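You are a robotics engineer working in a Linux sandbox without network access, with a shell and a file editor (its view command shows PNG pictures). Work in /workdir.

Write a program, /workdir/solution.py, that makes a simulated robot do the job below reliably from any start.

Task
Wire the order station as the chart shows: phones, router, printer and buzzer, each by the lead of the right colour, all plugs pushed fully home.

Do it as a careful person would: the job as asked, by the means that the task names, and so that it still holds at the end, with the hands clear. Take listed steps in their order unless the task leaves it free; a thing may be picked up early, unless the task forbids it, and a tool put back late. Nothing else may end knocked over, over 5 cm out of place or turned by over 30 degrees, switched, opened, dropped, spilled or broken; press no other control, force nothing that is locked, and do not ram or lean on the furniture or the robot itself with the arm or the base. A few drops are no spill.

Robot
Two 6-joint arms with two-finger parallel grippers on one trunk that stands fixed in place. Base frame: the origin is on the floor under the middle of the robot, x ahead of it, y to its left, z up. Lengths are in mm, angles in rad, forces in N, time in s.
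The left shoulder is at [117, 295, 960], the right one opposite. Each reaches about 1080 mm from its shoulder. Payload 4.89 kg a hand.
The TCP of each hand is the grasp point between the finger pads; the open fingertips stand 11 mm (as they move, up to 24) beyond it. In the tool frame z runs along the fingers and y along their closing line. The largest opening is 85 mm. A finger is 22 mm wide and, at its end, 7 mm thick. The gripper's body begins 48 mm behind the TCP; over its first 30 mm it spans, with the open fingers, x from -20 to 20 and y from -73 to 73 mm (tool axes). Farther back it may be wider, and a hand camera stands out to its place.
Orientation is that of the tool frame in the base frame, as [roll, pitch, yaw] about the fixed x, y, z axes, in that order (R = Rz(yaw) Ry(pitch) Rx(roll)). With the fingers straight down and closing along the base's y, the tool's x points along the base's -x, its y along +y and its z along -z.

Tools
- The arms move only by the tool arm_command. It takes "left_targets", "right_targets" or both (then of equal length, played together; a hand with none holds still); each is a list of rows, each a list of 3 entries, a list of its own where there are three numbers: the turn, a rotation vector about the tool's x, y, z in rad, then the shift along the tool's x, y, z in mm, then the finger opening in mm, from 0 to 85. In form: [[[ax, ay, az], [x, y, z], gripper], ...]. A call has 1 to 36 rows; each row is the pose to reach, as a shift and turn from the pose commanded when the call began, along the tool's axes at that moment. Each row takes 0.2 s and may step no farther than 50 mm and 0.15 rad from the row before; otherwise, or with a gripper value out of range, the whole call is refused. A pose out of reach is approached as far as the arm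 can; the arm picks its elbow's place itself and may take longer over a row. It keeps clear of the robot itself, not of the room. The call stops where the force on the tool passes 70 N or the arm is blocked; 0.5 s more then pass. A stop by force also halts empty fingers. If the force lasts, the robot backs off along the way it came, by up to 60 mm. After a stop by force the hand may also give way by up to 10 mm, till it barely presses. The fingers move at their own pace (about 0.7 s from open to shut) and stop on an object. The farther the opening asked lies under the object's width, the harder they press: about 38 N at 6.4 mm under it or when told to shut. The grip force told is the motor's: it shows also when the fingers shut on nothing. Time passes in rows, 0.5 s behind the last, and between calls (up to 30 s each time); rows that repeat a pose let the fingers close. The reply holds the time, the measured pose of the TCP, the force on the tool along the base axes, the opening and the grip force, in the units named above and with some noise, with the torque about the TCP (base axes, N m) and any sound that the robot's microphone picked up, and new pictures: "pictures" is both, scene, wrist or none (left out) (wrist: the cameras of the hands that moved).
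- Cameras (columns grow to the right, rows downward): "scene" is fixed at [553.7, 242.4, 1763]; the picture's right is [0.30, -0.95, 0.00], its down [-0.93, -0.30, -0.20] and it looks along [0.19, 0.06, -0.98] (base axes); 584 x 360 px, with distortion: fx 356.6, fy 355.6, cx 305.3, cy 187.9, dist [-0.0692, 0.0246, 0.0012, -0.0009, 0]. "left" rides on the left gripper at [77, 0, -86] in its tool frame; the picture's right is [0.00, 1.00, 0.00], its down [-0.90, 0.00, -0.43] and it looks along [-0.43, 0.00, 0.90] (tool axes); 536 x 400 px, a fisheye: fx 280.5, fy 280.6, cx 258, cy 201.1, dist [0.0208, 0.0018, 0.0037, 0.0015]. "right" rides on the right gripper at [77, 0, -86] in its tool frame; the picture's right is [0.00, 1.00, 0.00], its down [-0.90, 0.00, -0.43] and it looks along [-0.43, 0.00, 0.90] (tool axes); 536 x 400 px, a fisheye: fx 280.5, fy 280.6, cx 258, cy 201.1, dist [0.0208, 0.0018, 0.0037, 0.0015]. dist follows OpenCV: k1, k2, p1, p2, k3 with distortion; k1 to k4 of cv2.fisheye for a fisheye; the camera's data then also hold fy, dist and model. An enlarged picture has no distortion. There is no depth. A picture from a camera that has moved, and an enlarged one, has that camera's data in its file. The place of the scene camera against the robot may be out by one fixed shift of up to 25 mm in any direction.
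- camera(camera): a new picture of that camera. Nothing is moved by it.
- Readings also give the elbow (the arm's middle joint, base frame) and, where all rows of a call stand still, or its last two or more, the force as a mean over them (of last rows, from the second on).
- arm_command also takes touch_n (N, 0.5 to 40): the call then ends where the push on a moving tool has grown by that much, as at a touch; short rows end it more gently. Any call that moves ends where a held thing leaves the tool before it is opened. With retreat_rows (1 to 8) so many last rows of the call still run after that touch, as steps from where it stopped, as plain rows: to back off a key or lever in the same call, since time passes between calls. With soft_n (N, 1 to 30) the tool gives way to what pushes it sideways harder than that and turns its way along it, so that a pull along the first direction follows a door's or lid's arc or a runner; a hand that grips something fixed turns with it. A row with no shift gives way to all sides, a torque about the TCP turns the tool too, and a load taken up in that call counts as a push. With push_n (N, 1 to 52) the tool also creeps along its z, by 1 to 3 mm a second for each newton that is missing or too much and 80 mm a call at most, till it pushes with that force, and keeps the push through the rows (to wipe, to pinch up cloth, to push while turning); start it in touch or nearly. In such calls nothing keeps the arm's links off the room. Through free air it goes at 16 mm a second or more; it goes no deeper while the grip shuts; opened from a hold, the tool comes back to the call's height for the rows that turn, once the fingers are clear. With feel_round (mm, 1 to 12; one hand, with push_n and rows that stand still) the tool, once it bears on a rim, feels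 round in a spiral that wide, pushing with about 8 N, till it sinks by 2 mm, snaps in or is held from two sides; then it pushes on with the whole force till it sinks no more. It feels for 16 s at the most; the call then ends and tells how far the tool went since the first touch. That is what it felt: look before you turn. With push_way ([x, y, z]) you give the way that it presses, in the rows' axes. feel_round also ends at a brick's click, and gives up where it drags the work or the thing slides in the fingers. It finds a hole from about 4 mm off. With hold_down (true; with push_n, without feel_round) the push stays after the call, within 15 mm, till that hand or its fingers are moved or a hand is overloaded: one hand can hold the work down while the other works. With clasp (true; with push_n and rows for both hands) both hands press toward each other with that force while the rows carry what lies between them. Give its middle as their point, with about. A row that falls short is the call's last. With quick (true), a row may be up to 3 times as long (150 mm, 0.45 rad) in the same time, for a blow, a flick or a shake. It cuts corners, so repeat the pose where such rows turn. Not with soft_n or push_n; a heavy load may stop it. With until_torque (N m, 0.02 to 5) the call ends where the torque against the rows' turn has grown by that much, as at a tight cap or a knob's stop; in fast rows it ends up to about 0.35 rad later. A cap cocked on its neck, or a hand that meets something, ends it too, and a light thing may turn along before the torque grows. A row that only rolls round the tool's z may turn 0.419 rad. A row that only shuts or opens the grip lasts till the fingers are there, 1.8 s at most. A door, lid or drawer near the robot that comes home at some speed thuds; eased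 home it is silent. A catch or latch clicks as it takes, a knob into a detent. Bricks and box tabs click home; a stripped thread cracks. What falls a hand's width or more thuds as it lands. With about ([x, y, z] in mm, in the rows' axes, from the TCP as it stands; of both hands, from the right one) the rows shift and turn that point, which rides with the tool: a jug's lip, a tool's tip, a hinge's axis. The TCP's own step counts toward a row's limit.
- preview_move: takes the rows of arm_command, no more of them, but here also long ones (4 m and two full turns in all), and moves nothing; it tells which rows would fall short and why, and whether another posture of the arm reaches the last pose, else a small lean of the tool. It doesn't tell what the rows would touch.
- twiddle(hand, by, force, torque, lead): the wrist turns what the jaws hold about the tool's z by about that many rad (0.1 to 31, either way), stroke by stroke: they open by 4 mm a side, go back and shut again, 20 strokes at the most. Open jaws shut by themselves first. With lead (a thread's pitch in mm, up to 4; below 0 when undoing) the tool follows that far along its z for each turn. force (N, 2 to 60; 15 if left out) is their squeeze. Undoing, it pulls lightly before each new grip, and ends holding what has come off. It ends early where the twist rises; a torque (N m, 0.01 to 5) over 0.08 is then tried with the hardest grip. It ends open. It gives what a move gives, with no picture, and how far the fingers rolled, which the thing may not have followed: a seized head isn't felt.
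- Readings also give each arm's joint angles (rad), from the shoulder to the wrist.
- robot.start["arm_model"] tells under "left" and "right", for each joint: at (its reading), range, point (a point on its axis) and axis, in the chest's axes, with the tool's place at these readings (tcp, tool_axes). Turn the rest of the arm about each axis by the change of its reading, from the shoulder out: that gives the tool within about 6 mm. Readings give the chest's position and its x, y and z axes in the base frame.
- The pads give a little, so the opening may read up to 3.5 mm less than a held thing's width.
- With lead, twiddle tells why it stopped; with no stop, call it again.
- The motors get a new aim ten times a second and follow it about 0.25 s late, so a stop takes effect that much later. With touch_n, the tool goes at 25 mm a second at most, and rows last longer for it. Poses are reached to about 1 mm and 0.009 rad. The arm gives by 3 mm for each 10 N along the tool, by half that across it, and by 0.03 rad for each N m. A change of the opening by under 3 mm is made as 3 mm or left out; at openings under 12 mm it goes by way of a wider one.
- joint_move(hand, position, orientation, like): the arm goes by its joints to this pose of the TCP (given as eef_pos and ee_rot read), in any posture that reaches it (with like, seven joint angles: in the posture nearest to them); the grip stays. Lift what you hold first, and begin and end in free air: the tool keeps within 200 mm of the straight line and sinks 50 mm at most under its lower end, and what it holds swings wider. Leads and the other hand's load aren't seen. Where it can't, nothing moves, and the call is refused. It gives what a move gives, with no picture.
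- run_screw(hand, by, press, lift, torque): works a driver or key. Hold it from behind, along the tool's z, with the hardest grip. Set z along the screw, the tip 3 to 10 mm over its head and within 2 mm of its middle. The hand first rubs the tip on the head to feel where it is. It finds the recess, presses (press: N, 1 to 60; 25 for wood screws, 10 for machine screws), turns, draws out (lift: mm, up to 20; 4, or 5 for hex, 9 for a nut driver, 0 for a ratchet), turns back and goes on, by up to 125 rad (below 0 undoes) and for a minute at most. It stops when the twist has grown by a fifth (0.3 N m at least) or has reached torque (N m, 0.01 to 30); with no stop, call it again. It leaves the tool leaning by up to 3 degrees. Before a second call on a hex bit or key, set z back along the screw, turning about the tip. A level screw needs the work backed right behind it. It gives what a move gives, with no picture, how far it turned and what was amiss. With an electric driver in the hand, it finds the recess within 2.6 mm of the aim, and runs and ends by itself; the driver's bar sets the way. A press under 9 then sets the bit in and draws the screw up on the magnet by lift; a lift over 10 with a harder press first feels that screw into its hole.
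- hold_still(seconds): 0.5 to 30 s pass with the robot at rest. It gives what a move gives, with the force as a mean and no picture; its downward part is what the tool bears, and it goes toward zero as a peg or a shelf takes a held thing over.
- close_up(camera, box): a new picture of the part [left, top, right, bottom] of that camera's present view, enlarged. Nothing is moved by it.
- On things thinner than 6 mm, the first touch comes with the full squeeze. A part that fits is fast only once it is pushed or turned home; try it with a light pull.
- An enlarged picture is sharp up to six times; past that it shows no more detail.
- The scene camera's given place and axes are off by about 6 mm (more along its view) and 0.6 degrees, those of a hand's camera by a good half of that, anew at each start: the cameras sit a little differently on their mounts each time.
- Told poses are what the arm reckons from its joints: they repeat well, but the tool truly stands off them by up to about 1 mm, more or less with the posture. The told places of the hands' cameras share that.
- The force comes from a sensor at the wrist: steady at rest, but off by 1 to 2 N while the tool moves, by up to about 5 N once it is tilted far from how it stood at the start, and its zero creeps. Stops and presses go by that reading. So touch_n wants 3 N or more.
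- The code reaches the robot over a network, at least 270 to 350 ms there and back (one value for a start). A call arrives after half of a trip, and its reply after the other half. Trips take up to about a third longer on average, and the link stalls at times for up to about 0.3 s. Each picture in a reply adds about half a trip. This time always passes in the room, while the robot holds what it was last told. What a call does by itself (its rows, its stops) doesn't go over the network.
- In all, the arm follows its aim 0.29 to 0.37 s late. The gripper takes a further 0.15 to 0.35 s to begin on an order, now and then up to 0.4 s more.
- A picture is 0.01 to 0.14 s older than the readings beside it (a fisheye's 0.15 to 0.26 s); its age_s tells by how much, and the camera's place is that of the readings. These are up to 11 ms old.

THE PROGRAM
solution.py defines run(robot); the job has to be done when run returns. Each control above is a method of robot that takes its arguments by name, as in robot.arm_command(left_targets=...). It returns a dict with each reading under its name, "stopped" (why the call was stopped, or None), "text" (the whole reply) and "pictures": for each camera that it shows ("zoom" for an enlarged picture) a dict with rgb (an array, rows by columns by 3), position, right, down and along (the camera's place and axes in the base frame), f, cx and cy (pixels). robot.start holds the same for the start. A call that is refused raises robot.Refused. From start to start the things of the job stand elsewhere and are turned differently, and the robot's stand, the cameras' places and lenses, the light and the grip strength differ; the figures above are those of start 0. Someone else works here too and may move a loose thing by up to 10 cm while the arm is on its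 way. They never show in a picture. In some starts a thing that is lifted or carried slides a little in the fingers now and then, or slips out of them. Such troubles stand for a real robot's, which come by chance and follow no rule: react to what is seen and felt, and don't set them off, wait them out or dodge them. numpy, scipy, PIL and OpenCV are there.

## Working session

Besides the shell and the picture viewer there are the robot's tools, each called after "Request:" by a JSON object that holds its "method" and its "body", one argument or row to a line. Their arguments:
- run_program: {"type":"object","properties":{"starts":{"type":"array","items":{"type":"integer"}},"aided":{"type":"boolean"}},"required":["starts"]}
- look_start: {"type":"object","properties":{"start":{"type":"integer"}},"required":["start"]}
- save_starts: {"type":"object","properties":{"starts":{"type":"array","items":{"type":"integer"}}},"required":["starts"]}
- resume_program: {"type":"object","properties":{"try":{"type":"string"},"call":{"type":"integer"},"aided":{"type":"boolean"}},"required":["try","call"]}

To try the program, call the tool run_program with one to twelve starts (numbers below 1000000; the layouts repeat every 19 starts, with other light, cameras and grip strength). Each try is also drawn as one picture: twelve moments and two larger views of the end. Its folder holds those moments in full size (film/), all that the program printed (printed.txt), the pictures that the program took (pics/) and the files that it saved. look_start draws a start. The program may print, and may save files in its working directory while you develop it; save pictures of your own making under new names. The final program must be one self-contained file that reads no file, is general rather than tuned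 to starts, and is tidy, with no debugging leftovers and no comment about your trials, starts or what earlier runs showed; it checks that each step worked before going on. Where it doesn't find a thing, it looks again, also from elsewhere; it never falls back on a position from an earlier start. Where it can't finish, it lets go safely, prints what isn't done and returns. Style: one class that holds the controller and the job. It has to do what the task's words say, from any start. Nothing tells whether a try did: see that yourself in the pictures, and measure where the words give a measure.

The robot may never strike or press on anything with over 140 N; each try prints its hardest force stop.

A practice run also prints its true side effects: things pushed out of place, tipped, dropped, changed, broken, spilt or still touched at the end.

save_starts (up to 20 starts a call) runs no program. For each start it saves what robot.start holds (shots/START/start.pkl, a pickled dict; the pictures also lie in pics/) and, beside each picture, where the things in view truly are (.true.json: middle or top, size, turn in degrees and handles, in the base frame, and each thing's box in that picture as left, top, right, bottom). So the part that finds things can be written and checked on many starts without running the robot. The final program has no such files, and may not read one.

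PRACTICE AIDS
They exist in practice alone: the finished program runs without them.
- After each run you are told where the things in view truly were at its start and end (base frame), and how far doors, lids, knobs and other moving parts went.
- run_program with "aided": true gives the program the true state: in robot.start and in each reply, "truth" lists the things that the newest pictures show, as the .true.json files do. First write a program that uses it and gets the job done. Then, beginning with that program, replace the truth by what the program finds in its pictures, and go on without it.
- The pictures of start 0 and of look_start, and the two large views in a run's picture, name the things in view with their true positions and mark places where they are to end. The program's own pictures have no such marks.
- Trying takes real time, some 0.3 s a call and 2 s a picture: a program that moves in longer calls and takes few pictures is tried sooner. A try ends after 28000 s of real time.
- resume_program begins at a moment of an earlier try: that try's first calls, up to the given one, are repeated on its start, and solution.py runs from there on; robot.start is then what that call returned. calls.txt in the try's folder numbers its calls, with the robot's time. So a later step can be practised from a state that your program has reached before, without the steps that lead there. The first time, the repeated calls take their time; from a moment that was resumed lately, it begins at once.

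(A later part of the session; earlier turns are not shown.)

Request:
{"method": "run_program", "body": {
  "starts": [0,20,36,16],
  "aided": true
}}

```text
start 0: the program ran to its end; ended at 200 s after 84 calls; force stops 0; side effects: order yellow lead b is still touched; picture: runs/007_start0/film.png
truly, at the start (base frame, mm): green lead middle [765.0, 518.0, 742.0]; green plug middle [795.0, 638.0, 745.0], turned 24.0 degrees; green plug middle [755.0, 619.0, 744.0], turned 24.0 degrees; yellow lead middle [639.0, 493.0, 742.0]; yellow plug middle [691.0, 611.0, 745.0], turned -14.0 degrees; yellow plug middle [648.0, 621.0, 744.0], turned -14.0 degrees; pink lead middle [762.0, 224.0, 743.0]; pink plug middle [739.0, 352.0, 745.0], turned 18.0 degrees; pink plug middle [701.0, 335.0, 745.0], turned 20.0 degrees; black lead middle [739.0, 303.0, 743.0]; black plug middle [767.0, 428.0, 746.0], turned 1.0 degrees; black plug middle [723.0, 431.0, 746.0], turned -4.0 degrees; blue lead middle [725.0, -25.0, 742.0]; blue plug middle [774.0, 96.0, 746.0], turned -12.0 degrees; blue plug middle [731.0, 105.0, 746.0], turned -12.0 degrees; white lead middle [639.0, -2.0, 742.0]
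truly, at the end (base frame, mm): green lead middle [765.0, 518.0, 742.0]; green plug middle [795.0, 638.0, 745.0], turned 24.0 degrees; green plug middle [755.0, 619.0, 744.0], turned 24.0 degrees; yellow lead middle [673.0, 531.0, 752.0]; yellow plug middle [708.0, 625.0, 745.0], turned 4.0 degrees; yellow plug middle [787.0, 583.0, 781.0], turned -89.0 degrees; pink lead middle [762.0, 224.0, 743.0]; pink plug middle [739.0, 352.0, 745.0], turned 18.0 degrees; pink plug middle [701.0, 335.0, 745.0], turned 20.0 degrees; black lead middle [739.0, 303.0, 743.0]; black plug middle [767.0, 428.0, 746.0], turned 1.0 degrees; black plug middle [723.0, 431.0, 746.0], turned -4.0 degrees; blue lead middle [725.0, -25.0, 742.0]; blue plug middle [774.0, 96.0, 746.0], turned -12.0 degrees; blue plug middle [731.0, 105.0, 746.0], turned -12.0 degrees; white lead middle [639.0, -2.0, 742.0]
 touch: [9.1, -0.3, 4.5]', 'heard: snap', 'stopped in row 3 (left hand): it sank and bears again, or is held from two sides; the commanded pose is now the measured one'] 12.8
   pull [(np.float64(2.3), np.float64(1.5))]
try 0 1.5 from [-8.   0.2  0.4] to [ 1.627 -1.846  4.151 -0.    -0.006 -0.153] F [-2.9  0.6  2.4] dt 7.4 stopped in row 3 (left hand): it sank and bears again, or is held from two sides; the commanded pose is now the measured one ["left joints allow a turn about the tool's z of: [2.618, -3.316]", 'the left tool went since the first touch: [10.3, -1.5, 4.2]', 'heard: snap', 'stopped in row 3 (left hand): it sank and bears again, or is held from two sides; the commanded pose is now the measured one'] 12.8
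   pull [(np.float64(2.7), np.float64(1.4))]
try 0 -1.5 from [-8.3  0.4 -2. ] to [-2.175 -2.309  1.17  -0.004 -0.055 -0.038] F [-5.9 10.1 -5.2] dt 18.5 None ["left joints allow a turn about the tool's z of: [2.618, -3.491]", 'the left tool went since the first touch: [3.7, -0.9, 3.3]'] 12.8
   pull [(np.float64(0.9), np.float64(-2.2))]
try 3 0 from [-8.8  2.4 -0.2] to [-1.994 -1.378  1.761 -0.006 -0.062 -0.043] F [ -8.3 -17.5  -5. ] dt 18.6 None ["left joints allow a turn about the tool's z of: [2.618, -3.491]", 'the left tool went since the first touch: [3.9, -2.6, 2.0]'] 13.1
   pull [(np.float64(-2.4), np.float64(-2.0))]
try 0 -3 from [-8.8 -0.4 -3.2] to [ 1.515e+00 -1.770e+00 -5.358e+00 -1.000e-03 -7.000e-03 -1.620e-01] F [-1.4  1.4 -1.1] dt 8.7 stopped in row 3 (left hand): it sank and bears again, or is held from two sides; the commanded pose is now the measured one ["left joints allow a turn about the tool's z of: [2.618, -3.316]", 'the left tool went since the first touch: [10.0, -1.3, -1.7]', 'stopped in row 3 (left hand): it sank and bears again, or is held from two sides; the commanded pose is now the measured one'] 12.8
   pull [(np.float64(0.4), np.float64(0.1))]
try -2 2 from [-8.  -1.8  2.3] to [ 1.77  -2.049  4.155  0.01  -0.032 -0.16 ] F [-3.3 -0.4  1.2] dt 13.0 stopped in row 3 (left hand): it sank and bears again, or is held from two sides; the commanded pose is now the measured one ["left joints allow a turn about the tool's z of: [2.618, -3.316]", 'the left tool went since the first touch: [9.7, 0.2, 3.4]', 'heard: snap', 'stopped in row 3 (left hand): it sank and bears again, or is held from two sides; the commanded pose is now the measured one'] 12.8
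   pull [(np.float64(2.6), np.float64(1.7))]
real 484.67047357559204

start 20: the program ran to its end; ended at 156 s after 84 calls; force stops 0; side effects: order black lead b is still touched; picture: runs/007_start20/film.png
truly, at the start (base frame, mm): green lead middle [738.0, 417.0, 742.0]; green plug middle [797.0, 524.0, 745.0], turned 9.0 degrees; green plug middle [754.0, 515.0, 744.0], turned 9.0 degrees; yellow lead middle [653.0, 492.0, 742.0]; yellow plug middle [716.0, 605.0, 745.0], turned -19.0 degrees; yellow plug middle [674.0, 618.0, 744.0], turned -19.0 degrees; pink lead middle [790.0, 219.0, 742.0]; pink plug middle [788.0, 351.0, 745.0], turned 33.0 degrees; pink plug middle [752.0, 326.0, 745.0], turned 33.0 degrees; black lead middle [713.0, 182.0, 742.0]; black plug middle [702.0, 311.0, 746.0], turned 15.0 degrees; black plug middle [659.0, 300.0, 746.0], turned 15.0 degrees; blue lead middle [775.0, -107.0, 742.0]; blue plug middle [763.0, 25.0, 746.0], turned 23.0 degrees; blue plug middle [722.0, 8.0, 746.0], turned 23.0 degrees; white lead middle [656.0, -86.0, 742.0]
truly, at the end (base frame, mm): green lead middle [738.0, 417.0, 742.0]; green plug middle [797.0, 524.0, 745.0], turned 9.0 degrees; green plug middle [754.0, 515.0, 744.0], turned 9.0 degrees; yellow lead middle [653.0, 492.0, 742.0]; yellow plug middle [716.0, 605.0, 745.0], turned -19.0 degrees; yellow plug middle [674.0, 618.0, 744.0], turned -19.0 degrees; pink lead middle [790.0, 219.0, 742.0]; pink plug middle [788.0, 351.0, 745.0], turned 33.0 degrees; pink plug middle [752.0, 326.0, 745.0], turned 33.0 degrees; black lead middle [667.0, 179.0, 751.0]; black plug middle [701.0, 308.0, 746.0], turned -5.0 degrees; black plug middle [786.0, 185.0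, 780.0], turned -90.0 degrees; blue lead middle [775.0, -107.0, 742.0]; blue plug middle [763.0, 25.0, 746.0], turned 23.0 degrees; blue plug middle [722.0, 8.0, 746.0], turned 23.0 degrees; white lead middle [656.0, -86.0, 742.0]
e first touch: [9.0, 0.0, 2.1]', 'heard: snap', 'stopped in row 3 (left hand): it sank and bears again, or is held from two sides; the commanded pose is now the measured one'] 12.0
   pull [(np.float64(2.5), np.float64(-1.2))]
try 0 -1.5 from [-11.5   0.5  -2. ] to [-1.127  1.187  3.513  0.     0.011 -0.071] F [-2.9  0.6  2.7] dt 6.9 stopped in row 3 (left hand): it sank and bears again, or is held from two sides; the commanded pose is now the measured one ["left joints allow a turn about the tool's z of: [3.142, -2.793]", 'the left tool went since the first touch: [10.6, 0.7, 5.9]', 'heard: snap', 'stopped in row 3 (left hand): it sank and bears again, or is held from two sides; the commanded pose is now the measured one'] 12.0
   pull [(np.float64(2.6), np.float64(-1.1))]
try 3 0 from [-11.2   3.2  -0.6] to [-1.190e+00  1.205e+00  3.491e+00  1.000e-03 -2.000e-03 -7.800e-02] F [-3.2  0.1  2.4] dt 7.1 stopped in row 3 (left hand): it sank and bears again, or is held from two sides; the commanded pose is now the measured one ["left joints allow a turn about the tool's z of: [3.142, -2.793]", 'the left tool went since the first touch: [10.5, -1.7, 4.3]', 'heard: snap', 'stopped in row 3 (left hand): it sank and bears again, or is held from two sides; the commanded pose is now the measured one'] 12.0
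   pull [(np.float64(2.4), np.float64(-1.1))]
try 0 -3 from [-11.2   0.2  -3.4] to [-1.255  1.049  3.675 -0.     0.017 -0.085] F [-3.   0.   3.1] dt 9.7 stopped in row 3 (left hand): it sank and bears again, or is held from two sides; the commanded pose is now the measured one ["left joints allow a turn about the tool's z of: [3.142, -2.793]", 'the left tool went since the first touch: [10.8, 0.9, 7.5]', 'heard: snap', 'stopped in row 3 (left hand): it sank and bears again, or is held from two sides; the commanded pose is now the measured one'] 12.0
   pull [(np.float64(3.1), np.float64(-1.3))]
try -2 2 from [-11.3  -1.6   1.5] to [-1.178  1.244  3.683 -0.     0.034 -0.086] F [-2.4 -0.6  3.3] dt 5.3 stopped in row 3 (left hand): it sank and bears again, or is held from two sides; the commanded pose is now the measured one ["left joints allow a turn about the tool's z of: [3.142, -2.793]", 'the left tool went since the first touch: [10.6, 2.4, 2.5]', 'heard: snap', 'stopped in row 3 (left hand): it sank and bears again, or is held from two sides; the commanded pose is now the measured one'] 12.0
   pull [(np.float64(2.0), np.float64(-1.2))]
real 367.2532615661621

start 36: the program ran to its end; ended at 190 s after 84 calls; force stops 0; side effects: order blue lead b is still touched; picture: runs/007_start36/film.png
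truly, at the start (base frame, mm): green lead middle [716.0, 487.0, 743.0]; green plug middle [768.0, 605.0, 745.0], turned -14.0 degrees; green plug middle [724.0, 614.0, 744.0], turned -14.0 degrees; yellow lead middle [754.0, 559.0, 742.0]; yellow plug middle [798.0, 680.0, 745.0], turned -10.0 degrees; yellow plug middle [755.0, 687.0, 744.0], turned -10.0 degrees; pink lead middle [739.0, 160.0, 742.0]; pink plug middle [768.0, 268.0, 745.0], turned -16.0 degrees; pink plug middle [725.0, 279.0, 744.0], turned -16.0 degrees; black lead middle [635.0, 264.0, 742.0]; black plug middle [709.0, 370.0, 746.0], turned -25.0 degrees; black plug middle [669.0, 388.0, 746.0], turned -26.0 degrees; blue lead middle [742.0, -67.0, 742.0]; blue plug middle [750.0, 64.0, 746.0], turned 6.0 degrees; blue plug middle [707.0, 59.0, 746.0], turned 6.0 degrees; white lead middle [643.0, -47.0, 742.0]
truly, at the end (base frame, mm): green lead middle [716.0, 487.0, 743.0]; green plug middle [768.0, 605.0, 745.0], turned -14.0 degrees; green plug middle [724.0, 614.0, 744.0], turned -14.0 degrees; yellow lead middle [754.0, 559.0, 742.0]; yellow plug middle [798.0, 680.0, 745.0], turned -10.0 degrees; yellow plug middle [755.0, 687.0, 744.0], turned -10.0 degrees; pink lead middle [739.0, 160.0, 742.0]; pink plug middle [768.0, 268.0, 745.0], turned -16.0 degrees; pink plug middle [725.0, 279.0, 744.0], turned -16.0 degrees; black lead middle [635.0, 264.0, 742.0]; black plug middle [709.0, 370.0, 746.0], turned -25.0 degrees; black plug middle [669.0, 388.0, 746.0], turned -26.0 degrees; blue lead middle [677.0, 35.0, 751.0]; blue plug middle [750.0, 64.0, 746.0], turned 6.0 degrees; blue plug middle [784.0, 124.0, 779.0], turned -90.0 degrees; white lead middle [643.0, -47.0,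 742.0]
topped in row 3 (left hand): it sank and bears again, or is held from two sides; the commanded pose is now the measured one'] 14.7
   pull [(np.float64(2.6), np.float64(3.2))]
try 0 -1.5 from [-15.1  -0.1  -1.5] to [ 3.337e+00 -2.186e+00  1.047e+00 -1.000e-03 -6.000e-03 -1.670e-01] F [-2.7 -0.9  1.5] dt 7.2 stopped in row 3 (left hand): it sank and bears again, or is held from two sides; the commanded pose is now the measured one ["left joints allow a turn about the tool's z of: [3.142, -2.793]", 'the left tool went since the first touch: [14.4, -0.1, 3.8]', 'heard: snap', 'stopped in row 3 (left hand): it sank and bears again, or is held from two sides; the commanded pose is now the measured one'] 14.7
   pull [(np.float64(3.9), np.float64(3.3))]
try 3 0 from [-14.4   2.9  -0.3] to [ 4.067 -2.003  0.846 -0.    -0.011 -0.17 ] F [-5.7  0.4  2. ] dt 14.2 stopped in row 3 (left hand): it sank and bears again, or is held from two sides; the commanded pose is now the measured one ["left joints allow a turn about the tool's z of: [3.142, -2.793]", 'the left tool went since the first touch: [16.9, -5.4, 1.7]', 'heard: snap', 'stopped in row 3 (left hand): it sank and bears again, or is held from two sides; the commanded pose is now the measured one'] 14.7
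   pull [(np.float64(3.0), np.float64(4.0))]
try 0 -3 from [-14.5   0.2  -3.4] to [ 4.555e+00 -2.095e+00 -2.490e-01 -5.000e-03 -2.000e-03 -1.620e-01] F [-1.6 -1.2 -0.1] dt 8.6 stopped in row 3 (left hand): it sank and bears again, or is held from two sides; the commanded pose is now the measured one ["left joints allow a turn about the tool's z of: [3.142, -2.793]", 'the left tool went since the first touch: [16.6, -1.8, 3.5]', 'heard: snap', 'stopped in row 3 (left hand): it sank and bears again, or is held from two sides; the commanded pose is now the measured one'] 14.7
   pull [(np.float64(3.3), np.float64(4.5))]
try -2 2 from [-14.9  -1.6   2. ] to [ 5.350e+00 -1.913e+00 -4.450e-01  1.000e-03  2.000e-03 -1.580e-01] F [-1.7 -1.1 -0.5] dt 11.6 stopped in row 3 (left hand): it sank and bears again, or is held from two sides; the commanded pose is now the measured one ["left joints allow a turn about the tool's z of: [3.142, -2.793]", 'the left tool went since the first touch: [16.3, -0.2, -1.1]', 'heard: snap', 'stopped in row 3 (left hand): it sank and bears again, or is held from two sides; the commanded pose is now the measured one'] 14.7
   pull [(np.float64(3.2), np.float64(5.3))]
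real 479.69888067245483

start 16: the program crashed; ended at 47 s after 29 calls; force stops 0; side effects: none; picture: runs/007_start16/film.png
truly, at the start (base frame, mm): green lead middle [717.0, 569.0, 742.0]; green plug middle [763.0, 690.0, 745.0], turned -11.0 degrees; green plug middle [719.0, 697.0, 744.0], turned -11.0 degrees; yellow lead middle [579.0, 524.0, 734.0]; yellow plug middle [672.0, 612.0, 745.0], turned -37.0 degrees; yellow plug middle [636.0, 638.0, 744.0], turned -37.0 degrees; pink lead middle [764.0, 306.0, 742.0]; pink plug middle [766.0, 435.0, 745.0], turned 9.0 degrees; pink plug middle [722.0, 427.0, 744.0], turned 9.0 degrees; black lead middle [673.0, 314.0, 742.0]; black plug middle [686.0, 442.0, 746.0], turned 4.0 degrees; black plug middle [642.0, 439.0, 746.0], turned 4.0 degrees; blue lead middle [702.0, 20.0, 742.0]; blue plug middle [755.0, 139.0, 746.0], turned -15.0 degrees; blue plug middle [713.0, 150.0, 746.0], turned -15.0 degrees; white lead middle [630.0, -5.0, 742.0]
truly, at the end (base frame, mm): green lead middle [717.0, 569.0, 742.0]; green plug middle [763.0, 690.0, 745.0], turned -11.0 degrees; green plug middle [719.0, 697.0, 744.0], turned -11.0 degrees; yellow lead middle [579.0, 524.0, 734.0]; yellow plug middle [672.0, 612.0, 745.0], turned -37.0 degrees; yellow plug middle [636.0, 638.0, 744.0], turned -37.0 degrees; pink lead middle [764.0, 306.0, 742.0]; pink plug middle [766.0, 435.0, 745.0], turned 9.0 degrees; pink plug middle [722.0, 427.0, 744.0], turned 9.0 degrees; black lead middle [673.0, 314.0, 742.0]; black plug middle [686.0, 442.0, 746.0], turned 4.0 degrees; black plug middle [642.0, 439.0, 746.0], turned 4.0 degrees; blue lead middle [702.0, 20.0, 742.0]; blue plug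 middle [755.0, 139.0, 746.0], turned -15.0 degrees; blue plug middle [713.0, 150.0, 746.0], turned -15.0 degrees; white lead middle [630.0, -5.0, 742.0]
38518564902), 'wrist': np.float64(100.06060713291382), 'span': np.float64(816.991861165922)}}
  [('charger 1', 0.84), ('charger 2', 0.83), ('charger 3', 0.82), ('charger 12 V', 0.81)] [813.9 341.8 741.9] 0.45 [-0.   0.  -0.1] [0.   0.05 0.11]
  [('charger 1', 0.58), ('charger 2', 0.66), ('charger 3', 0.74), ('charger 12 V', 0.82)] [814.5 345.8 741.7] 0.14 [2.8 0.3 0.1] [0.01 0.31 0.17]
  [('charger 1', 1.18), ('charger 2', 1.19)] [814.9 346.  741.9] 0.17 [1.6 0.9 0.4] [0.05 0.59 0.16]
  [('charger 1', 1.0), ('charger 2', 1.22)] [814.9 345.9 742.4] 0.05 [ 2.   1.2 -0. ] [0.06 0.51 0.26]
  [('charger 1', 1.29), ('charger 2', 1.17)] [814.9 345.9 742.5] 0.06 [ 2.   1.4 -0.1] [0.07 0.51 0.25]
  [('green phone', 0.86), ('yellow phone', 0.92)] [814.8 346.  742.9] -0.1 [ 2.2  1.8 -0.1] [0.11 0.5  0.37]
  [('yellow phone', 0.92), ('pink phone', 0.95)] [814.8 345.9 742.8] -0.07 [ 2.2  1.8 -0. ] [0.12 0.5  0.35]
  [('charger 12 V', 0.91), ('router 12 V', 0.59), ('router LAN', 0.37)] [814.8 345.9 742.9] -0.06 [ 2.1  1.8 -0. ] [0.12 0.51 0.34]
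  [('router LAN', 0.74), ('printer LAN', 0.86), ('printer BELL', 0.77)] [814.7 345.8 743. ] -0.02 [2.  1.9 0. ] [0.13 0.54 0.31]
  [('printer BELL', 1.03), ('buzzer BELL', 1.19)] [814.7 345.7 743.1] -0.04 [2.1 2.1 0.1] [0.15 0.53 0.33]
[('charger 1', -0.08, 0.04), ('charger 2', -0.31, 0.13), ('charger 3', -0.26, 0.02), ('charger 12 V', -0.52, -0.06), ('charger 1', -0.01, -0.01), ('charger 2', -0.02, 0.08), ('charger 3', -0.32, -0.11), ('charger 12 V', -0.36, -0.21), ('charger 1', -0.37, 0.22), ('charger 2', -0.45, 0.21), ('charger 1', -0.15, 0.07), ('charger 2', -0.41, 0.08), ('charger 1', -0.17, -0.02), ('charger 2', -0.41, 0.04), ('green phone', -0.3, -0.19), ('yellow phone', 0.42, -0.32), ('yellow phone', 1.0, 0.15), ('pink phone', 1.71, 0.12), ('charger 12 V', 0.22, -0.05), ('router 12 V', -0.15, 0.12), ('router LAN', 2.12, 0.02), ('router LAN', 4.02, -0.15), ('printer LAN', 3.77, -0.16), ('printer BELL', 3.61, -0.16), ('printer BELL', 4.18, 0.06), ('buzzer BELL', 3.62, -0.01)]
real 63.36699342727661
[]
Traceback (most recent call last):
  File "solution.py", line 424, in run
    _, _, P, a = min(c, key=lambda p: p[2][0])
                 ~~~^^^^^^^^^^^^^^^^^^^^^^^^^^
ValueError: min() iterable argument is empty
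```

```bash
cd /workdir; ls runs; for d in $(ls -d runs/* | tail -4); do echo == $d; cut -c1-700 $d/printed.txt; done
```

```text
002_start0
003_start0
004_start0
005_start0
007_start0
007_start16
007_start20
007_start36
== runs/007_start0
[8.16e+02 3.48e+02 7.40e+02 5.00e-03] 0.69846207 {'left': {'base': array([ 59.9, 420. , 960.1]), 'offset': np.float64(-133.99927176437936), 'tool': np.float64(241.98257469130832), 'wrist': np.float64(100.08468153836037), 'span': np.float64(816.9697944846198)}, 'right': {'base': array([  59.9, -420. ,  960.1]), 'offset': np.float64(134.04195238315563), 'tool': np.float64(242.0323062060481), 'wrist': np.float64(100.06037692012085), 'span': np.float64(816.9444439002154)}}
  [('charger 1', 1.39), ('charger 2', 1.35), ('charger 3', 1.3), ('charger 12 V', 1.14)] [812.2 347.  741.6] 0.63 [0.  0.1 0.1] [-0.    0.02  0.04]
  [('charger 1', 0.87), ('charger 2', 1.16), ('charger 3', 1.18), ('charger 12 V', 1.2)] [814.7 346.1 741.5] 0.46 [-1.   1.7  1.5] [-0.03  0.04  0.1 ]
  [('charger 1', 1.54), ('charger 2', 1.41)] [814.8 345.9 741.8] 0.34 [-1.4  1.7  1.6] [-0.11  0.1   0.16]
  [('charger 1', 1.43), ('charger 2', 0.92)] [814.8 345.9 741.5] 0.24 [-1.   1.6  1.8] [-0.09  0.04  0.24]
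  [('charger 1', 1.4), ('charger 2', 1.44)] [814.8 345.9 742.2] 0.25 [-1.1  2.1  1.3] [-0.07  0.06  0.24]
  [('green phone', 1.18), ('yellow phone', 1.17)] [814.7 346.  742.4] 0.01 [-0.8  2.4  1.2] [-0.02  0.03  0.41]
  [('yellow phone', 1.16), ('pink phone', 1.24)] [814.7 345.9 742.4] 0.02 [-0.8  2.4  1.2] [-0.01  0.02  0.42]
  [('charger 12 V', 1.17), ('router 12 V', 1.06), ('router LAN', 0.77)] [814.6 345.9 742.4] -0.0 [-0.8  2.6  1.4] [0.01 0.03 0.43]
  [('router LAN', 1.03), ('printer LAN', 1.14), ('printer BELL', 0.86)] [814.6 345.9 742.4] -0.02 [-0.8  2.6  1.5] [0.04 0.07 0.42]
  [('printer BELL', 1.28), ('buzzer BELL', 1.27)] [814.5 345.8 742.4] -0.02 [-0.8  2.7  1.6] [0.05 0.07 0.42]
[('charger 1', -0.22, -0.02), ('charger 2', -0.29, 0.1), ('charger 3', -0.37, -0.02), ('charger 12 V', -0.59, -0.1), ('charger 1', 0.05, 0.05), ('charger 2', -0.08, 0.0), ('charger 3', -0.12, -0.16), ('charger 12 V', -0.27, -0.28), ('charger 1', -0.35, 0.0), ('charger 2', -0.38, 0.06), ('charger 1', -0.22, -0.01), ('charger 2', -0.28, 0.03), ('charger 1', -0.23, 0.01), ('charger 2', -0.41, 0.06), ('green phone', 0.09, 0.08), ('yellow phone', 0.97, -0.04), ('yellow phone', 0.94, 0.11), ('pink phone', 1.77, 0.05), ('charger 12 V', -0.11, -0.04), ('router 12 V', -0.24, -0.03), ('router LAN', 2.35, -0.03), ('router LAN', 3.93, -0.0), ('printer LAN', 3.65, 0.06), ('printer BELL', 3.57, 0.1), ('pr
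real 60.76656651496887
[('yellow', 13.0, array([-166.59596227,  275.12970146,    1.59608933]), np.float64(1.3268271069664237))]
grasp [-1.67329535e+02  2.74319700e+02  2.47136749e+00  1.32568680e+00
  3.52032390e-03  2.01001263e-01] 12.8 [0.89988687 0.30033917 0.4       ]
try 0 0 from [-8.7 -0.2 -0.7] to [ 1.262e+00 -1.896e+00  4.244e+00  4.000e-03  1.000e-03 -1.600e-01] F [-3.7  0.5  1.8] dt 8.4 stopped in row 3 (left hand): it sank and bears again, or is held from two sides; the commanded pose is now the measured one ["left joints allow a turn about the tool's z of: [2.618, -3.316]", 'the left tool went since the first touch: [10.3, -1.9, 5.3]', 'heard: snap', 'stopped in row 3 (left hand): it sank and bears again, or is held from two sides; the commanded pose is now the measured one'] 12.8
   pull [(np.float64(2.0), np.float64(1.2)), (np.float64(7.7), np.float64(0.6)), (np.float64(8.2), np.float64(-1.5)), (np.float64(0.3), np.float64(-6.7))]
try 1.5 0 from [-7.8  1.4 -0.3] to [ 1.227e+00 -1.770e+00  4.151e+00 -1.000e-03 -7.000e-03 -1.530e-01] F [-3.7  0.6  1.6] dt 9.0 stopped in row 3 (left hand): it sank and bears again, or is held from two sides; the commanded pose is now the measured one ["left joints allow a turn about the tool's z of: [2.618, -3.316]", 'the left tool went since the first touch: [10.4, -3.1, 4.9]', 'heard: snap', 'stopped in row 3 (left hand): it sank and bears again, or is held from two sides; the commanded pose is now the measured one'] 12.8
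   pull [(np.float64(2.5), np.float64(1.1))]
try -1.5 0 from [-8.1 -1.5 -0.6] to [ 1.586e+00 -1.802e+00  3.825e+00 -2.000e-03 -4.000e-03 -1.080e-01] F [-4.5  0.3  2.1] dt 7.9 stopped in row 3 (left hand): it sank and bears again, or is held from two sides; the commanded pose is now the measured one ["left joints allow a turn about the tool's z of: [2.618, -3.316]", 'the left tool went since the first touch: [9.1, -0.3, 4.5]', 'heard: snap', 'stopped in row 3 (left hand): it sank and bears again, or is held from two sides; the commanded pose is now the measured one'] 12.8
   pull [(np.float64(2.3), np.float64(1.5))]
try 0 1.5 from [-8.   0.2  0.4] to [ 1.627 -1.846  4.151 -0.    -0.006 -0.153] F [-2.9  0.6  2.4] dt 7.4 stopped in row 3 (left hand): it sank and bears again, or is held from two sides; the commanded pose is now the measured one ["left joints allow a turn about the tool's z of: [2.618, -3.316]", 'the left tool went since the first touch: [10.3, -1.5, 4.2]', 'heard: snap', 'stopped in row 3 (left hand): it sank and bears again, or is held from two sides; the commanded pose is now the measured one'] 12.8
   pull [(np.float64(2.7), np.float64(1.4))]
try 0 -1.5 from [-8.3  0.4 -2. ] to [-2.175 -2.309  1.17  -0.004 -0.055 -0.038] F [-5.9 10.1 -5.2] dt 18.5 None ["left joints allow a turn about the tool's z of: [2.618, -3.491]", 'the left tool went since the first touch: [3.7, -0.9, 3.3]'] 12.8
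   pull [(np.float64(0.9), np.float64(-2.2))]
try 3 0 from [-8.8  2.4 -0.2] to [-1.994 -1.378  1.761 -0.006 -0.062 -0.043] F [ -8.3 -17.5  -5. ] dt 18.6 None ["left joints allow a turn about the tool's z of: [2.618, -3.491]", 'the left tool went since the first touch: [3.9, -2.6, 2.0]'] 13.1
   pull [(np.float64(-2.4), np.float64(-2.0))]
try 0 -3 from [-8.8 -0.4 -3.2] to [ 1.515e+00 -1.770e+00 -5.358e+00 -1.000e-03 -7.000e-03 -1.620e-01] F [-1.4  1.4 -1.1] dt 8.7 stopped in row 3 (left hand): it sank and bears again, or is held from two sides; the commanded pose is now the measured one ["left joints allow a turn about the tool's z of: [2.618, -3.316]", 'the left tool went since the first touch: [10.0, -1.3, -1.7]', 'stopped in row 3 (left hand): it sank and bears again, or is held from two sides; the commanded pose is now the measured one'] 12.8
   pull [(np.float64(0.4), np.float64(0.1))]
try -2 2 from [-8.  -1.8  2.3] to [ 1.77  -2.049  4.155  0.01  -0.032 -0.16 ] F [-3.3 -0.4  1.2] dt 13.0 stopped in row 3 (left hand): it sank and bears again, or is held from two sides; the commanded pose is now the measured one ["left joints allow a turn about the tool's z of: [2.618, -3.316]", 'the left tool went since the first touch: [9.7, 0.2, 3.4]', 'heard: snap', 'stopped in row 3 (left hand): it sank and bears again, or is held from two sides; the commanded pose is now the measured one'] 12.8
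   pull [(np.float64(2.6), np.float64(1.7))]
real 484.67047357559204
== runs/007_start16
[ 8.13333333e+02  3.40666667e+02  7.43666667e+02 -1.08333333e-02] 0.5051345 {'left': {'base': array([ 59.8, 420.1, 959.8]), 'offset': np.float64(-134.00960870936797), 'tool': np.float64(242.027839336714), 'wrist': np.float64(99.99685275767354), 'span': np.float64(817.0199587350162)}, 'right': {'base': array([  59.8, -419.9,  959.8]), 'offset': np.float64(133.99203112166245), 'tool': np.float64(242.0238518564902), 'wrist': np.float64(100.06060713291382), 'span': np.float64(816.991861165922)}}
  [('charger 1', 0.84), ('charger 2', 0.83), ('charger 3', 0.82), ('charger 12 V', 0.81)] [813.9 341.8 741.9] 0.45 [-0.   0.  -0.1] [0.   0.05 0.11]
  [('charger 1', 0.58), ('charger 2', 0.66), ('charger 3', 0.74), ('charger 12 V', 0.82)] [814.5 345.8 741.7] 0.14 [2.8 0.3 0.1] [0.01 0.31 0.17]
  [('charger 1', 1.18), ('charger 2', 1.19)] [814.9 346.  741.9] 0.17 [1.6 0.9 0.4] [0.05 0.59 0.16]
  [('charger 1', 1.0), ('charger 2', 1.22)] [814.9 345.9 742.4] 0.05 [ 2.   1.2 -0. ] [0.06 0.51 0.26]
  [('charger 1', 1.29), ('charger 2', 1.17)] [814.9 345.9 742.5] 0.06 [ 2.   1.4 -0.1] [0.07 0.51 0.25]
  [('green phone', 0.86), ('yellow phone', 0.92)] [814.8 346.  742.9] -0.1 [ 2.2  1.8 -0.1] [0.11 0.5  0.37]
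  [('yellow phone', 0.92), ('pink phone', 0.95)] [814.8 345.9 742.8] -0.07 [ 2.2  1.8 -0. ] [0.12 0.5  0.35]
  [('charger 12 V', 0.91), ('router 12 V', 0.59), ('router LAN', 0.37)] [814.8 345.9 742.9] -0.06 [ 2.1  1.8 -0. ] [0.12 0.51 0.34]
  [('router LAN', 0.74), ('printer LAN', 0.86), ('printer BELL', 0.77)] [814.7 345.8 743. ] -0.02 [2.  1.9 0. ] [0.13 0.54 0.31]
  [('printer BELL', 1.03), ('buzzer BELL', 1.19)] [814.7 345.7 743.1] -0.04 [2.1 2.1 0.1] [0.15 0.53 0.33]
[('charger 1', -0.08, 0.04), ('charger 2', -0.31, 0.13), ('charger 3', -0.26, 0.02), ('charger 12 V', -0.52, -0.06), ('charger 1', -0.01, -0.01), ('charger 2', -0.02, 0.08), ('charger 3', -0.32, -0.11), ('charger 12 V', -0.36, -0.21), ('charger 1', -0.37, 0.22), ('charger 2', -0.45, 0.21), ('charger 1', -0.15, 0.07), ('charger 2', -0.41, 0.08), ('charger 1', -0.17, -0.02), ('charger 2', -0.41, 0.04), ('green phone', -0.3, -0.19), ('yellow phone', 0.42, -0.32), ('yellow phone', 1.0, 0.15), ('pink phone', 1.71, 0.12), ('charger 12 V', 0.22, -0.05), ('router 12 V', -0.15, 0.12), ('router LAN', 2.12, 0.02), ('router LAN', 4.02, -0.15), ('printer LAN', 3.77, -0.16), ('printer BELL', 3.61, -0.16),
real 63.36699342727661
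[]
Traceback (most recent call last):
  File "solution.py", line 424, in run
    _, _, P, a = min(c, key=lambda p: p[2][0])
                 ~~~^^^^^^^^^^^^^^^^^^^^^^^^^^
ValueError: min() iterable argument is empty
== runs/007_start20
[ 8.16e+02  2.44e+02  7.40e+02 -5.00e-03] 0.6082031 {'left': {'base': array([ 60.1, 420.1, 960. ]), 'offset': np.float64(-133.9721499560244), 'tool': np.float64(241.97361733673975), 'wrist': np.float64(100.06841335593042), 'span': np.float64(816.9733648591339)}, 'right': {'base': array([  60.1, -419.9,  960. ]), 'offset': np.float64(134.0013366663575), 'tool': np.float64(241.9983561929864), 'wrist': np.float64(99.97882272482778), 'span': np.float64(817.1163403964608)}}
  [('charger 1', 0.88), ('charger 2', 0.98), ('charger 3', 0.9), ('charger 12 V', 0.9)] [816.6 243.8 742.1] -0.41 [ 0.  -0.1  0. ] [ 0.   -0.02 -0.03]
  [('charger 1', 0.6), ('charger 2', 0.81), ('charger 3', 0.87), ('charger 12 V', 0.92)] [816.3 244.2 742. ] -0.35 [ 0.5 -0.2 -0.1] [ 0.05 -0.04 -0.06]
  [('charger 1', 1.26), ('charger 2', 1.11)] [815.6 245.1 740.6] -0.05 [ 2.3  0.3 -0.3] [ 0.45 -0.26 -0.17]
  [('charger 1', 1.27), ('charger 2', 1.33)] [815.6 245.1 743.8] 0.14 [ 1.7  1.7 -2.5] [ 0.32 -0.15 -0.33]
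  [('charger 1', 1.21), ('charger 2', 1.21)] [815.6 245.2 743.3] 0.05 [ 1.8  1.4 -2. ] [ 0.31 -0.13 -0.26]
  [('green phone', 1.07), ('yellow phone', 0.94)] [815.6 245.1 743.3] 0.08 [ 1.8  1.5 -2. ] [ 0.31 -0.13 -0.28]
  [('yellow phone', 0.81), ('pink phone', 0.9)] [815.6 245.  743.2] 0.1 [ 1.7  1.4 -1.9] [ 0.32 -0.14 -0.3 ]
  [('charger 12 V', 1.07), ('router 12 V', 0.85), ('router LAN', 0.64)] [815.6 245.1 743.4] 0.09 [ 1.7  1.7 -1.7] [ 0.35 -0.12 -0.3 ]
  [('router LAN', 0.82), ('printer LAN', 1.07), ('printer BELL', 0.61)] [815.5 244.9 743.6] 0.14 [ 1.5  1.8 -1.6] [ 0.36 -0.08 -0.35]
  [('printer BELL', 1.13), ('buzzer BELL', 1.31)] [815.5 244.8 743.6] 0.15 [ 1.4  1.9 -1.5] [ 0.37 -0.08 -0.35]
[('charger 1', -0.24, -0.22), ('charger 2', -0.37, -0.03), ('charger 3', -0.45, -0.09), ('charger 12 V', -0.55, -0.11), ('charger 1', 0.12, 0.2), ('charger 2', -0.0, 0.16), ('charger 3', -0.15, 0.03), ('charger 12 V', -0.34, -0.11), ('charger 1', -0.05, 0.24), ('charger 2', -0.18, 0.56), ('charger 1', -0.16, -0.07), ('charger 2', -0.39, -0.04), ('charger 1', -0.34, -0.07), ('charger 2', -0.55, 0.06), ('green phone', 0.15, -0.16), ('yellow phone', 0.81, -0.14), ('yellow phone', 1.03, 0.12), ('pink phone', 1.59, 0.2), ('charger 12 V', -0.6, 0.08), ('router 12 V', -0.73, 0.09), ('router LAN', 1.76, 0.13), ('router LAN', 3.88, -0.19), ('printer LAN', 3.83, -0.12), ('printer BELL', 4.0, -0.12), (
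real 59.273799657821655
[('black', 12.0, array([-113.343994  ,   66.47502991,    2.38162034]), np.float64(1.830050990750226)), ('black', 12.0, array([-156.3718467 ,   55.58448854,    2.38162034]), np.float64(1.830050990750226))]
grasp [-1.55673327e+02  5.30882689e+01  2.06624827e+00  1.82972684e+00
 -1.55995027e-03  2.03000250e-01] 12.0 [ 0.2984722  -0.60076147 -0.1       ]
try 0 0 from [-12.1  -0.4  -0.1] to [-1.390e+00  1.003e+00  3.798e+00 -3.000e-03  2.400e-02 -7.800e-02] F [-3.  -0.1  3.3] dt 5.4 stopped in row 3 (left hand): it sank and bears again, or is held from two sides; the commanded pose is now the measured one ["left joints allow a turn about the tool's z of: [3.142, -2.793]", 'the left tool went since the first touch: [9.7, 0.2, 3.4]', 'heard: snap', 'stopped in row 3 (left hand): it sank and bears again, or is held from two sides; the commanded pose is now the measured one'] 12.0
   pull [(np.float64(2.3), np.float64(-1.4)), (np.float64(8.6), np.float64(-1.7)), (np.float64(8.1), np.float64(-3.8)), (np.float64(-0.9), np.float64(-9.2))]
try 1.5 0 from [-10.8   1.5  -0.9] to [-1.374e+00  1.181e+00  3.505e+00  1.000e-03  2.000e-03 -7.300e-02] F [-3.   0.5  2.9] dt 5.2 stopped in row 3 (left hand): it sank and bears again, or is held from two sides; the commanded pose is now the measured one ["left joints allow a turn about the tool's z of: [3.142, -2.793]", 'the left tool went since the first touch: [10.2, -0.5, 4.0]', 'heard: snap', 'stopped in row 3 (left hand): it sank and bears again, or is held from two sides; the commanded pose is now the measured one'] 12.0
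   pull [(np.float64(2.6), np.float64(-1.3))]
try -1.5 0 from [-11.1  -2.1  -0.6] to [-1.338e+00  1.117e+00  3.490e+00 -1.000e-03  2.000e-02 -8.000e-02] F [-5.4  0.7  3.7] dt 6.7 stopped in row 3 (left hand): it sank and bears again, or is held from two sides; the commanded pose is now the measured one ["left joints allow a turn about the tool's z of: [3.142, -2.793]", 'the left tool went since the first touch: [10.6, 2.3, 4.5]', 'heard: snap', 'stopped in row 3 (left hand): it sank and bears again, or is held from two sides; the commanded pose is now the measured one'] 12.0
   pull [(np.float64(2.5), np.float64(-1.4))]
try 0 1.5 from [-10.7  -0.    1.2] to [-1.137e+00  1.151e+00  3.587e+00 -2.000e-03  1.300e-02 -8.000e-02] F [-5.3  0.6  3.5] dt 5.0 stopped in row 3 (left hand): it sank and bears again, or is held from two sides; the commanded pose is now the measured one ["left joints allow a turn about the tool's z of: [3.142, -2.793]", 'the left tool went since the first touch: [9.0, 0.0, 2.1]', 'heard: snap', 'stopped in row 3 (left hand): it sank and bears again, or is held from two sides; the commanded pose is now the measured one'] 12.0
   pull [(np.float64(2.5), np.float64(-1.2))]
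try 0 -1.5 from [-11.5   0.5  -2. ] to [-1.127  1.187  3.513  0.     0.011 -0.071] F [-2.9  0.6  2.7] dt 6.9 stopped in row 3 (left hand): it sank and bears again, or is held from two sides; the commanded pose is now the measured one ["left joints allow a turn about the tool's z of: [3.142, -2.793]", 'the left tool went since the first touch: [10.6, 0.7, 5.9]', 'heard: snap', 'stopped in row 3 (left hand): it sank and bears again, or is held from two sides; the commanded pose is now the measured one'] 12.0
   pull [(np.float64(2.6), np.float64(-1.1))]
try 3 0 from [-11.2   3.2  -0.6] to [-1.190e+00  1.205e+00  3.491e+00  1.000e-03 -2.000e-03 -7.800e-02] F [-3.2  0.1  2.4] dt 7.1 stopped in row 3 (left hand): it sank and bears again, or is held from two sides; the commanded pose is now the measured one ["left joints allow a turn about the tool's z of: [3.142, -2.793]", 'the left tool went since the first touch: [10.5, -1.7, 4.3]', 'heard: snap', 'stopped in row 3 (left hand): it sank and bears again, or is held from two sides; the commanded pose is now the measured one'] 12.0
   pull [(np.float64(2.4), np.float64(-1.1))]
try 0 -3 from [-11.2   0.2  -3.4] to [-1.255  1.049  3.675 -0.     0.017 -0.085] F [-3.   0.   3.1] dt 9.7 stopped in row 3 (left hand): it sank and bears again, or is held from two sides; the commanded pose is now the measured one ["left joints allow a turn about the tool's z of: [3.142, -2.793]", 'the left tool went since the first touch: [10.8, 0.9, 7.5]', 'heard: snap', 'stopped in row 3 (left hand): it sank and bears again, or is held from two sides; the commanded pose is now the measured one'] 12.0
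   pull [(np.float64(3.1), np.float64(-1.3))]
try -2 2 from [-11.3  -1.6   1.5] to [-1.178  1.244  3.683 -0.     0.034 -0.086] F [-2.4 -0.6  3.3] dt 5.3 stopped in row 3 (left hand): it sank and bears again, or is held from two sides; the commanded pose is now the measured one ["left joints allow a turn about the tool's z of: [3.142, -2.793]", 'the left tool went since the first touch: [10.6, 2.4, 2.5]', 'heard: snap', 'stopped in row 3 (left hand): it sank and bears again, or is held from two sides; the commanded pose is now the measured one'] 12.0
   pull [(np.float64(2.0), np.float64(-1.2))]
real 367.2532615661621
== runs/007_start36
[ 8.176e+02  2.908e+02  7.386e+02 -1.750e-02] 0.6020037 {'left': {'base': array([ 60. , 419.9, 959.8]), 'offset': np.float64(-133.99305086338398), 'tool': np.float64(242.05245988078107), 'wrist': np.float64(99.95360288394367), 'span': np.float64(817.0780798372223)}, 'right': {'base': array([  60. , -420.1,  959.8]), 'offset': np.float64(133.98020747556478), 'tool': np.float64(242.05253160743456), 'wrist': np.float64(100.04257932345455), 'span': np.float64(816.9858911063693)}}
  [('charger 1', 1.08), ('charger 2', 1.03), ('charger 3', 0.85), ('charger 12 V', 0.94)] [814.  291.8 740.5] -0.35 [-0.   0.1  0.1] [-0.   -0.    0.04]
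  [('charger 1', 0.75), ('charger 2', 0.89), ('charger 3', 0.92), ('charger 12 V', 0.86)] [815.6 292.6 740.5] -0.32 [0.7 1.  0.9] [-0.04  0.01  0.03]
  [('charger 1', 1.4), ('charger 2', 1.04)] [815.  293.1 739.7] -0.09 [2.1 1.2 0.7] [ 0.2  -0.18 -0.07]
  [('charger 1', 1.27), ('charger 2', 1.18)] [815.  293.1 742.1] -0.11 [ 2.2  2.4 -0.9] [ 0.13 -0.19 -0.07]
  [('charger 1', 1.3), ('charger 2', 1.36)] [815.  293.2 742.4] -0.12 [ 2.2  2.7 -1.1] [ 0.14 -0.18 -0.06]
  [('green phone', 1.09), ('yellow phone', 1.01)] [815.1 293.1 742.4] 0.06 [ 2.   2.6 -0.9] [ 0.13 -0.16 -0.15]
  [('yellow phone', 0.9), ('pink phone', 1.06)] [815.  293.  742.3] 0.07 [ 2.   2.6 -0.9] [ 0.13 -0.16 -0.15]
  [('charger 12 V', 0.93), ('router 12 V', 0.82), ('router LAN', 0.66)] [814.9 293.1 741.9] -0.03 [ 2.1  2.7 -0.4] [ 0.19 -0.15 -0.09]
  [('router LAN', 0.71), ('printer LAN', 0.84), ('printer BELL', 0.84)] [814.9 293.  741.9] -0.05 [ 1.9  2.9 -0.2] [ 0.24 -0.1  -0.1 ]
  [('printer BELL', 1.14), ('buzzer BELL', 1.26)] [814.8 292.9 742. ] -0.03 [ 1.8  3.  -0.2] [ 0.24 -0.08 -0.11]
[('charger 1', -0.35, -0.27), ('charger 2', -0.39, -0.15), ('charger 3', -0.52, -0.25), ('charger 12 V', -0.56, -0.18), ('charger 1', 0.14, 0.13), ('charger 2', -0.06, 0.06), ('charger 3', -0.06, -0.02), ('charger 12 V', -0.51, -0.37), ('charger 1', -0.27, 0.07), ('charger 2', -0.18, 0.15), ('charger 1', -0.13, -0.32), ('charger 2', -0.13, -0.28), ('charger 1', -0.24, -0.08), ('charger 2', -0.38, 0.07), ('green phone', -0.07, 0.15), ('yellow phone', 0.79, 0.09), ('yellow phone', 1.02, 0.12), ('pink phone', 1.77, 0.09), ('charger 12 V', -0.12, 0.26), ('router 12 V', -0.4, 0.2), ('router LAN', 2.04, 0.26), ('router LAN', 3.86, 0.04), ('printer LAN', 3.68, 0.09), ('printer BELL', 3.7, 0.16), ('
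real 60.49959182739258
[('blue', 15.0, array([ -64.70621902, -228.98246759,    4.00140253]), np.float64(1.6760975715932545)), ('blue', 15.0, array([-107.7033043 , -234.0074708 ,    4.00140253]), np.float64(1.6760975715932545))]
grasp [-1.07617020e+02 -2.38170448e+02  1.86718360e+00  1.67448899e+00
  1.56122216e-03  1.99000246e-01] 15.2 [ 0.40005808 -0.09976739  0.        ]
try 0 0 from [-15.9   0.1  -0.3] to [ 0.776 -1.882  2.816 -0.009 -0.009 -0.076] F [-2.9  0.2  0.9] dt 8.4 stopped in row 3 (left hand): it sank and bears again, or is held from two sides; the commanded pose is now the measured one ["left joints allow a turn about the tool's z of: [3.142, -2.793]", 'the left tool went since the first touch: [14.7, -1.1, 3.5]', 'heard: snap', 'stopped in row 3 (left hand): it sank and bears again, or is held from two sides; the commanded pose is now the measured one'] 14.7
   pull [(np.float64(3.9), np.float64(0.6)), (np.float64(7.9), np.float64(0.2)), (np.float64(8.4), np.float64(-1.9)), (np.float64(3.2), np.float64(-5.9))]
try 1.5 0 from [-14.8   1.8   0.3] to [ 1.468 -2.277  2.748 -0.003  0.004 -0.102] F [-2.2 -0.7 -0.2] dt 8.9 stopped in row 3 (left hand): it sank and bears again, or is held from two sides; the commanded pose is now the measured one ["left joints allow a turn about the tool's z of: [3.142, -2.793]", 'the left tool went since the first touch: [15.7, -3.8, 3.0]', 'heard: snap', 'stopped in row 3 (left hand): it sank and bears again, or is held from two sides; the commanded pose is now the measured one'] 14.7
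   pull [(np.float64(3.0), np.float64(1.4))]
try -1.5 0 from [-15.   -1.1  -0.2] to [ 2.356e+00 -1.952e+00  2.152e+00 -1.000e-03  9.000e-03 -1.620e-01] F [-3.2 -0.8 -0.6] dt 6.7 stopped in row 3 (left hand): it sank and bears again, or is held from two sides; the commanded pose is now the measured one ["left joints allow a turn about the tool's z of: [3.142, -2.793]", 'the left tool went since the first touch: [14.4, -0.3, 2.5]', 'heard: snap', 'stopped in row 3 (left hand): it sank and bears again, or is held from two sides; the commanded pose is now the measured one'] 14.7
   pull [(np.float64(2.1), np.float64(2.4))]
try 0 1.5 from [-14.9   0.2   1.5] to [ 3.149e+00 -1.694e+00  1.655e+00 -3.000e-03 -2.000e-03 -1.580e-01] F [-3.  -0.4  0.8] dt 9.3 stopped in row 3 (left hand): it sank and bears again, or is held from two sides; the commanded pose is now the measured one ["left joints allow a turn about the tool's z of: [3.142, -2.793]", 'the left tool went since the first touch: [16.8, -1.7, 1.0]', 'heard: snap', 'stopped in row 3 (left hand): it sank and bears again, or is held from two sides; the commanded pose is now the measured one'] 14.7
   pull [(np.float64(2.6), np.float64(3.2))]
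try 0 -1.5 from [-15.1  -0.1  -1.5] to [ 3.337e+00 -2.186e+00  1.047e+00 -1.000e-03 -6.000e-03 -1.670e-01] F [-2.7 -0.9  1.5] dt 7.2 stopped in row 3 (left hand): it sank and bears again, or is held from two sides; the commanded pose is now the measured one ["left joints allow a turn about the tool's z of: [3.142, -2.793]", 'the left tool went since the first touch: [14.4, -0.1, 3.8]', 'heard: snap', 'stopped in row 3 (left hand): it sank and bears again, or is held from two sides; the commanded pose is now the measured one'] 14.7
   pull [(np.float64(3.9), np.float64(3.3))]
try 3 0 from [-14.4   2.9  -0.3] to [ 4.067 -2.003  0.846 -0.    -0.011 -0.17 ] F [-5.7  0.4  2. ] dt 14.2 stopped in row 3 (left hand): it sank and bears again, or is held from two sides; the commanded pose is now the measured one ["left joints allow a turn about the tool's z of: [3.142, -2.793]", 'the left tool went since the first touch: [16.9, -5.4, 1.7]', 'heard: snap', 'stopped in row 3 (left hand): it sank and bears again, or is held from two sides; the commanded pose is now the measured one'] 14.7
   pull [(np.float64(3.0), np.float64(4.0))]
try 0 -3 from [-14.5   0.2  -3.4] to [ 4.555e+00 -2.095e+00 -2.490e-01 -5.000e-03 -2.000e-03 -1.620e-01] F [-1.6 -1.2 -0.1] dt 8.6 stopped in row 3 (left hand): it sank and bears again, or is held from two sides; the commanded pose is now the measured one ["left joints allow a turn about the tool's z of: [3.142, -2.793]", 'the left tool went since the first touch: [16.6, -1.8, 3.5]', 'heard: snap', 'stopped in row 3 (left hand): it sank and bears again, or is held from two sides; the commanded pose is now the measured one'] 14.7
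   pull [(np.float64(3.3), np.float64(4.5))]
try -2 2 from [-14.9  -1.6   2. ] to [ 5.350e+00 -1.913e+00 -4.450e-01  1.000e-03  2.000e-03 -1.580e-01] F [-1.7 -1.1 -0.5] dt 11.6 stopped in row 3 (left hand): it sank and bears again, or is held from two sides; the commanded pose is now the measured one ["left joints allow a turn about the tool's z of: [3.142, -2.793]", 'the left tool went since the first touch: [16.3, -0.2, -1.1]', 'heard: snap', 'stopped in row 3 (left hand): it sank and bears again, or is held from two sides; the commanded pose is now the measured one'] 14.7
   pull [(np.float64(3.2), np.float64(5.3))]
real 479.69888067245483
```

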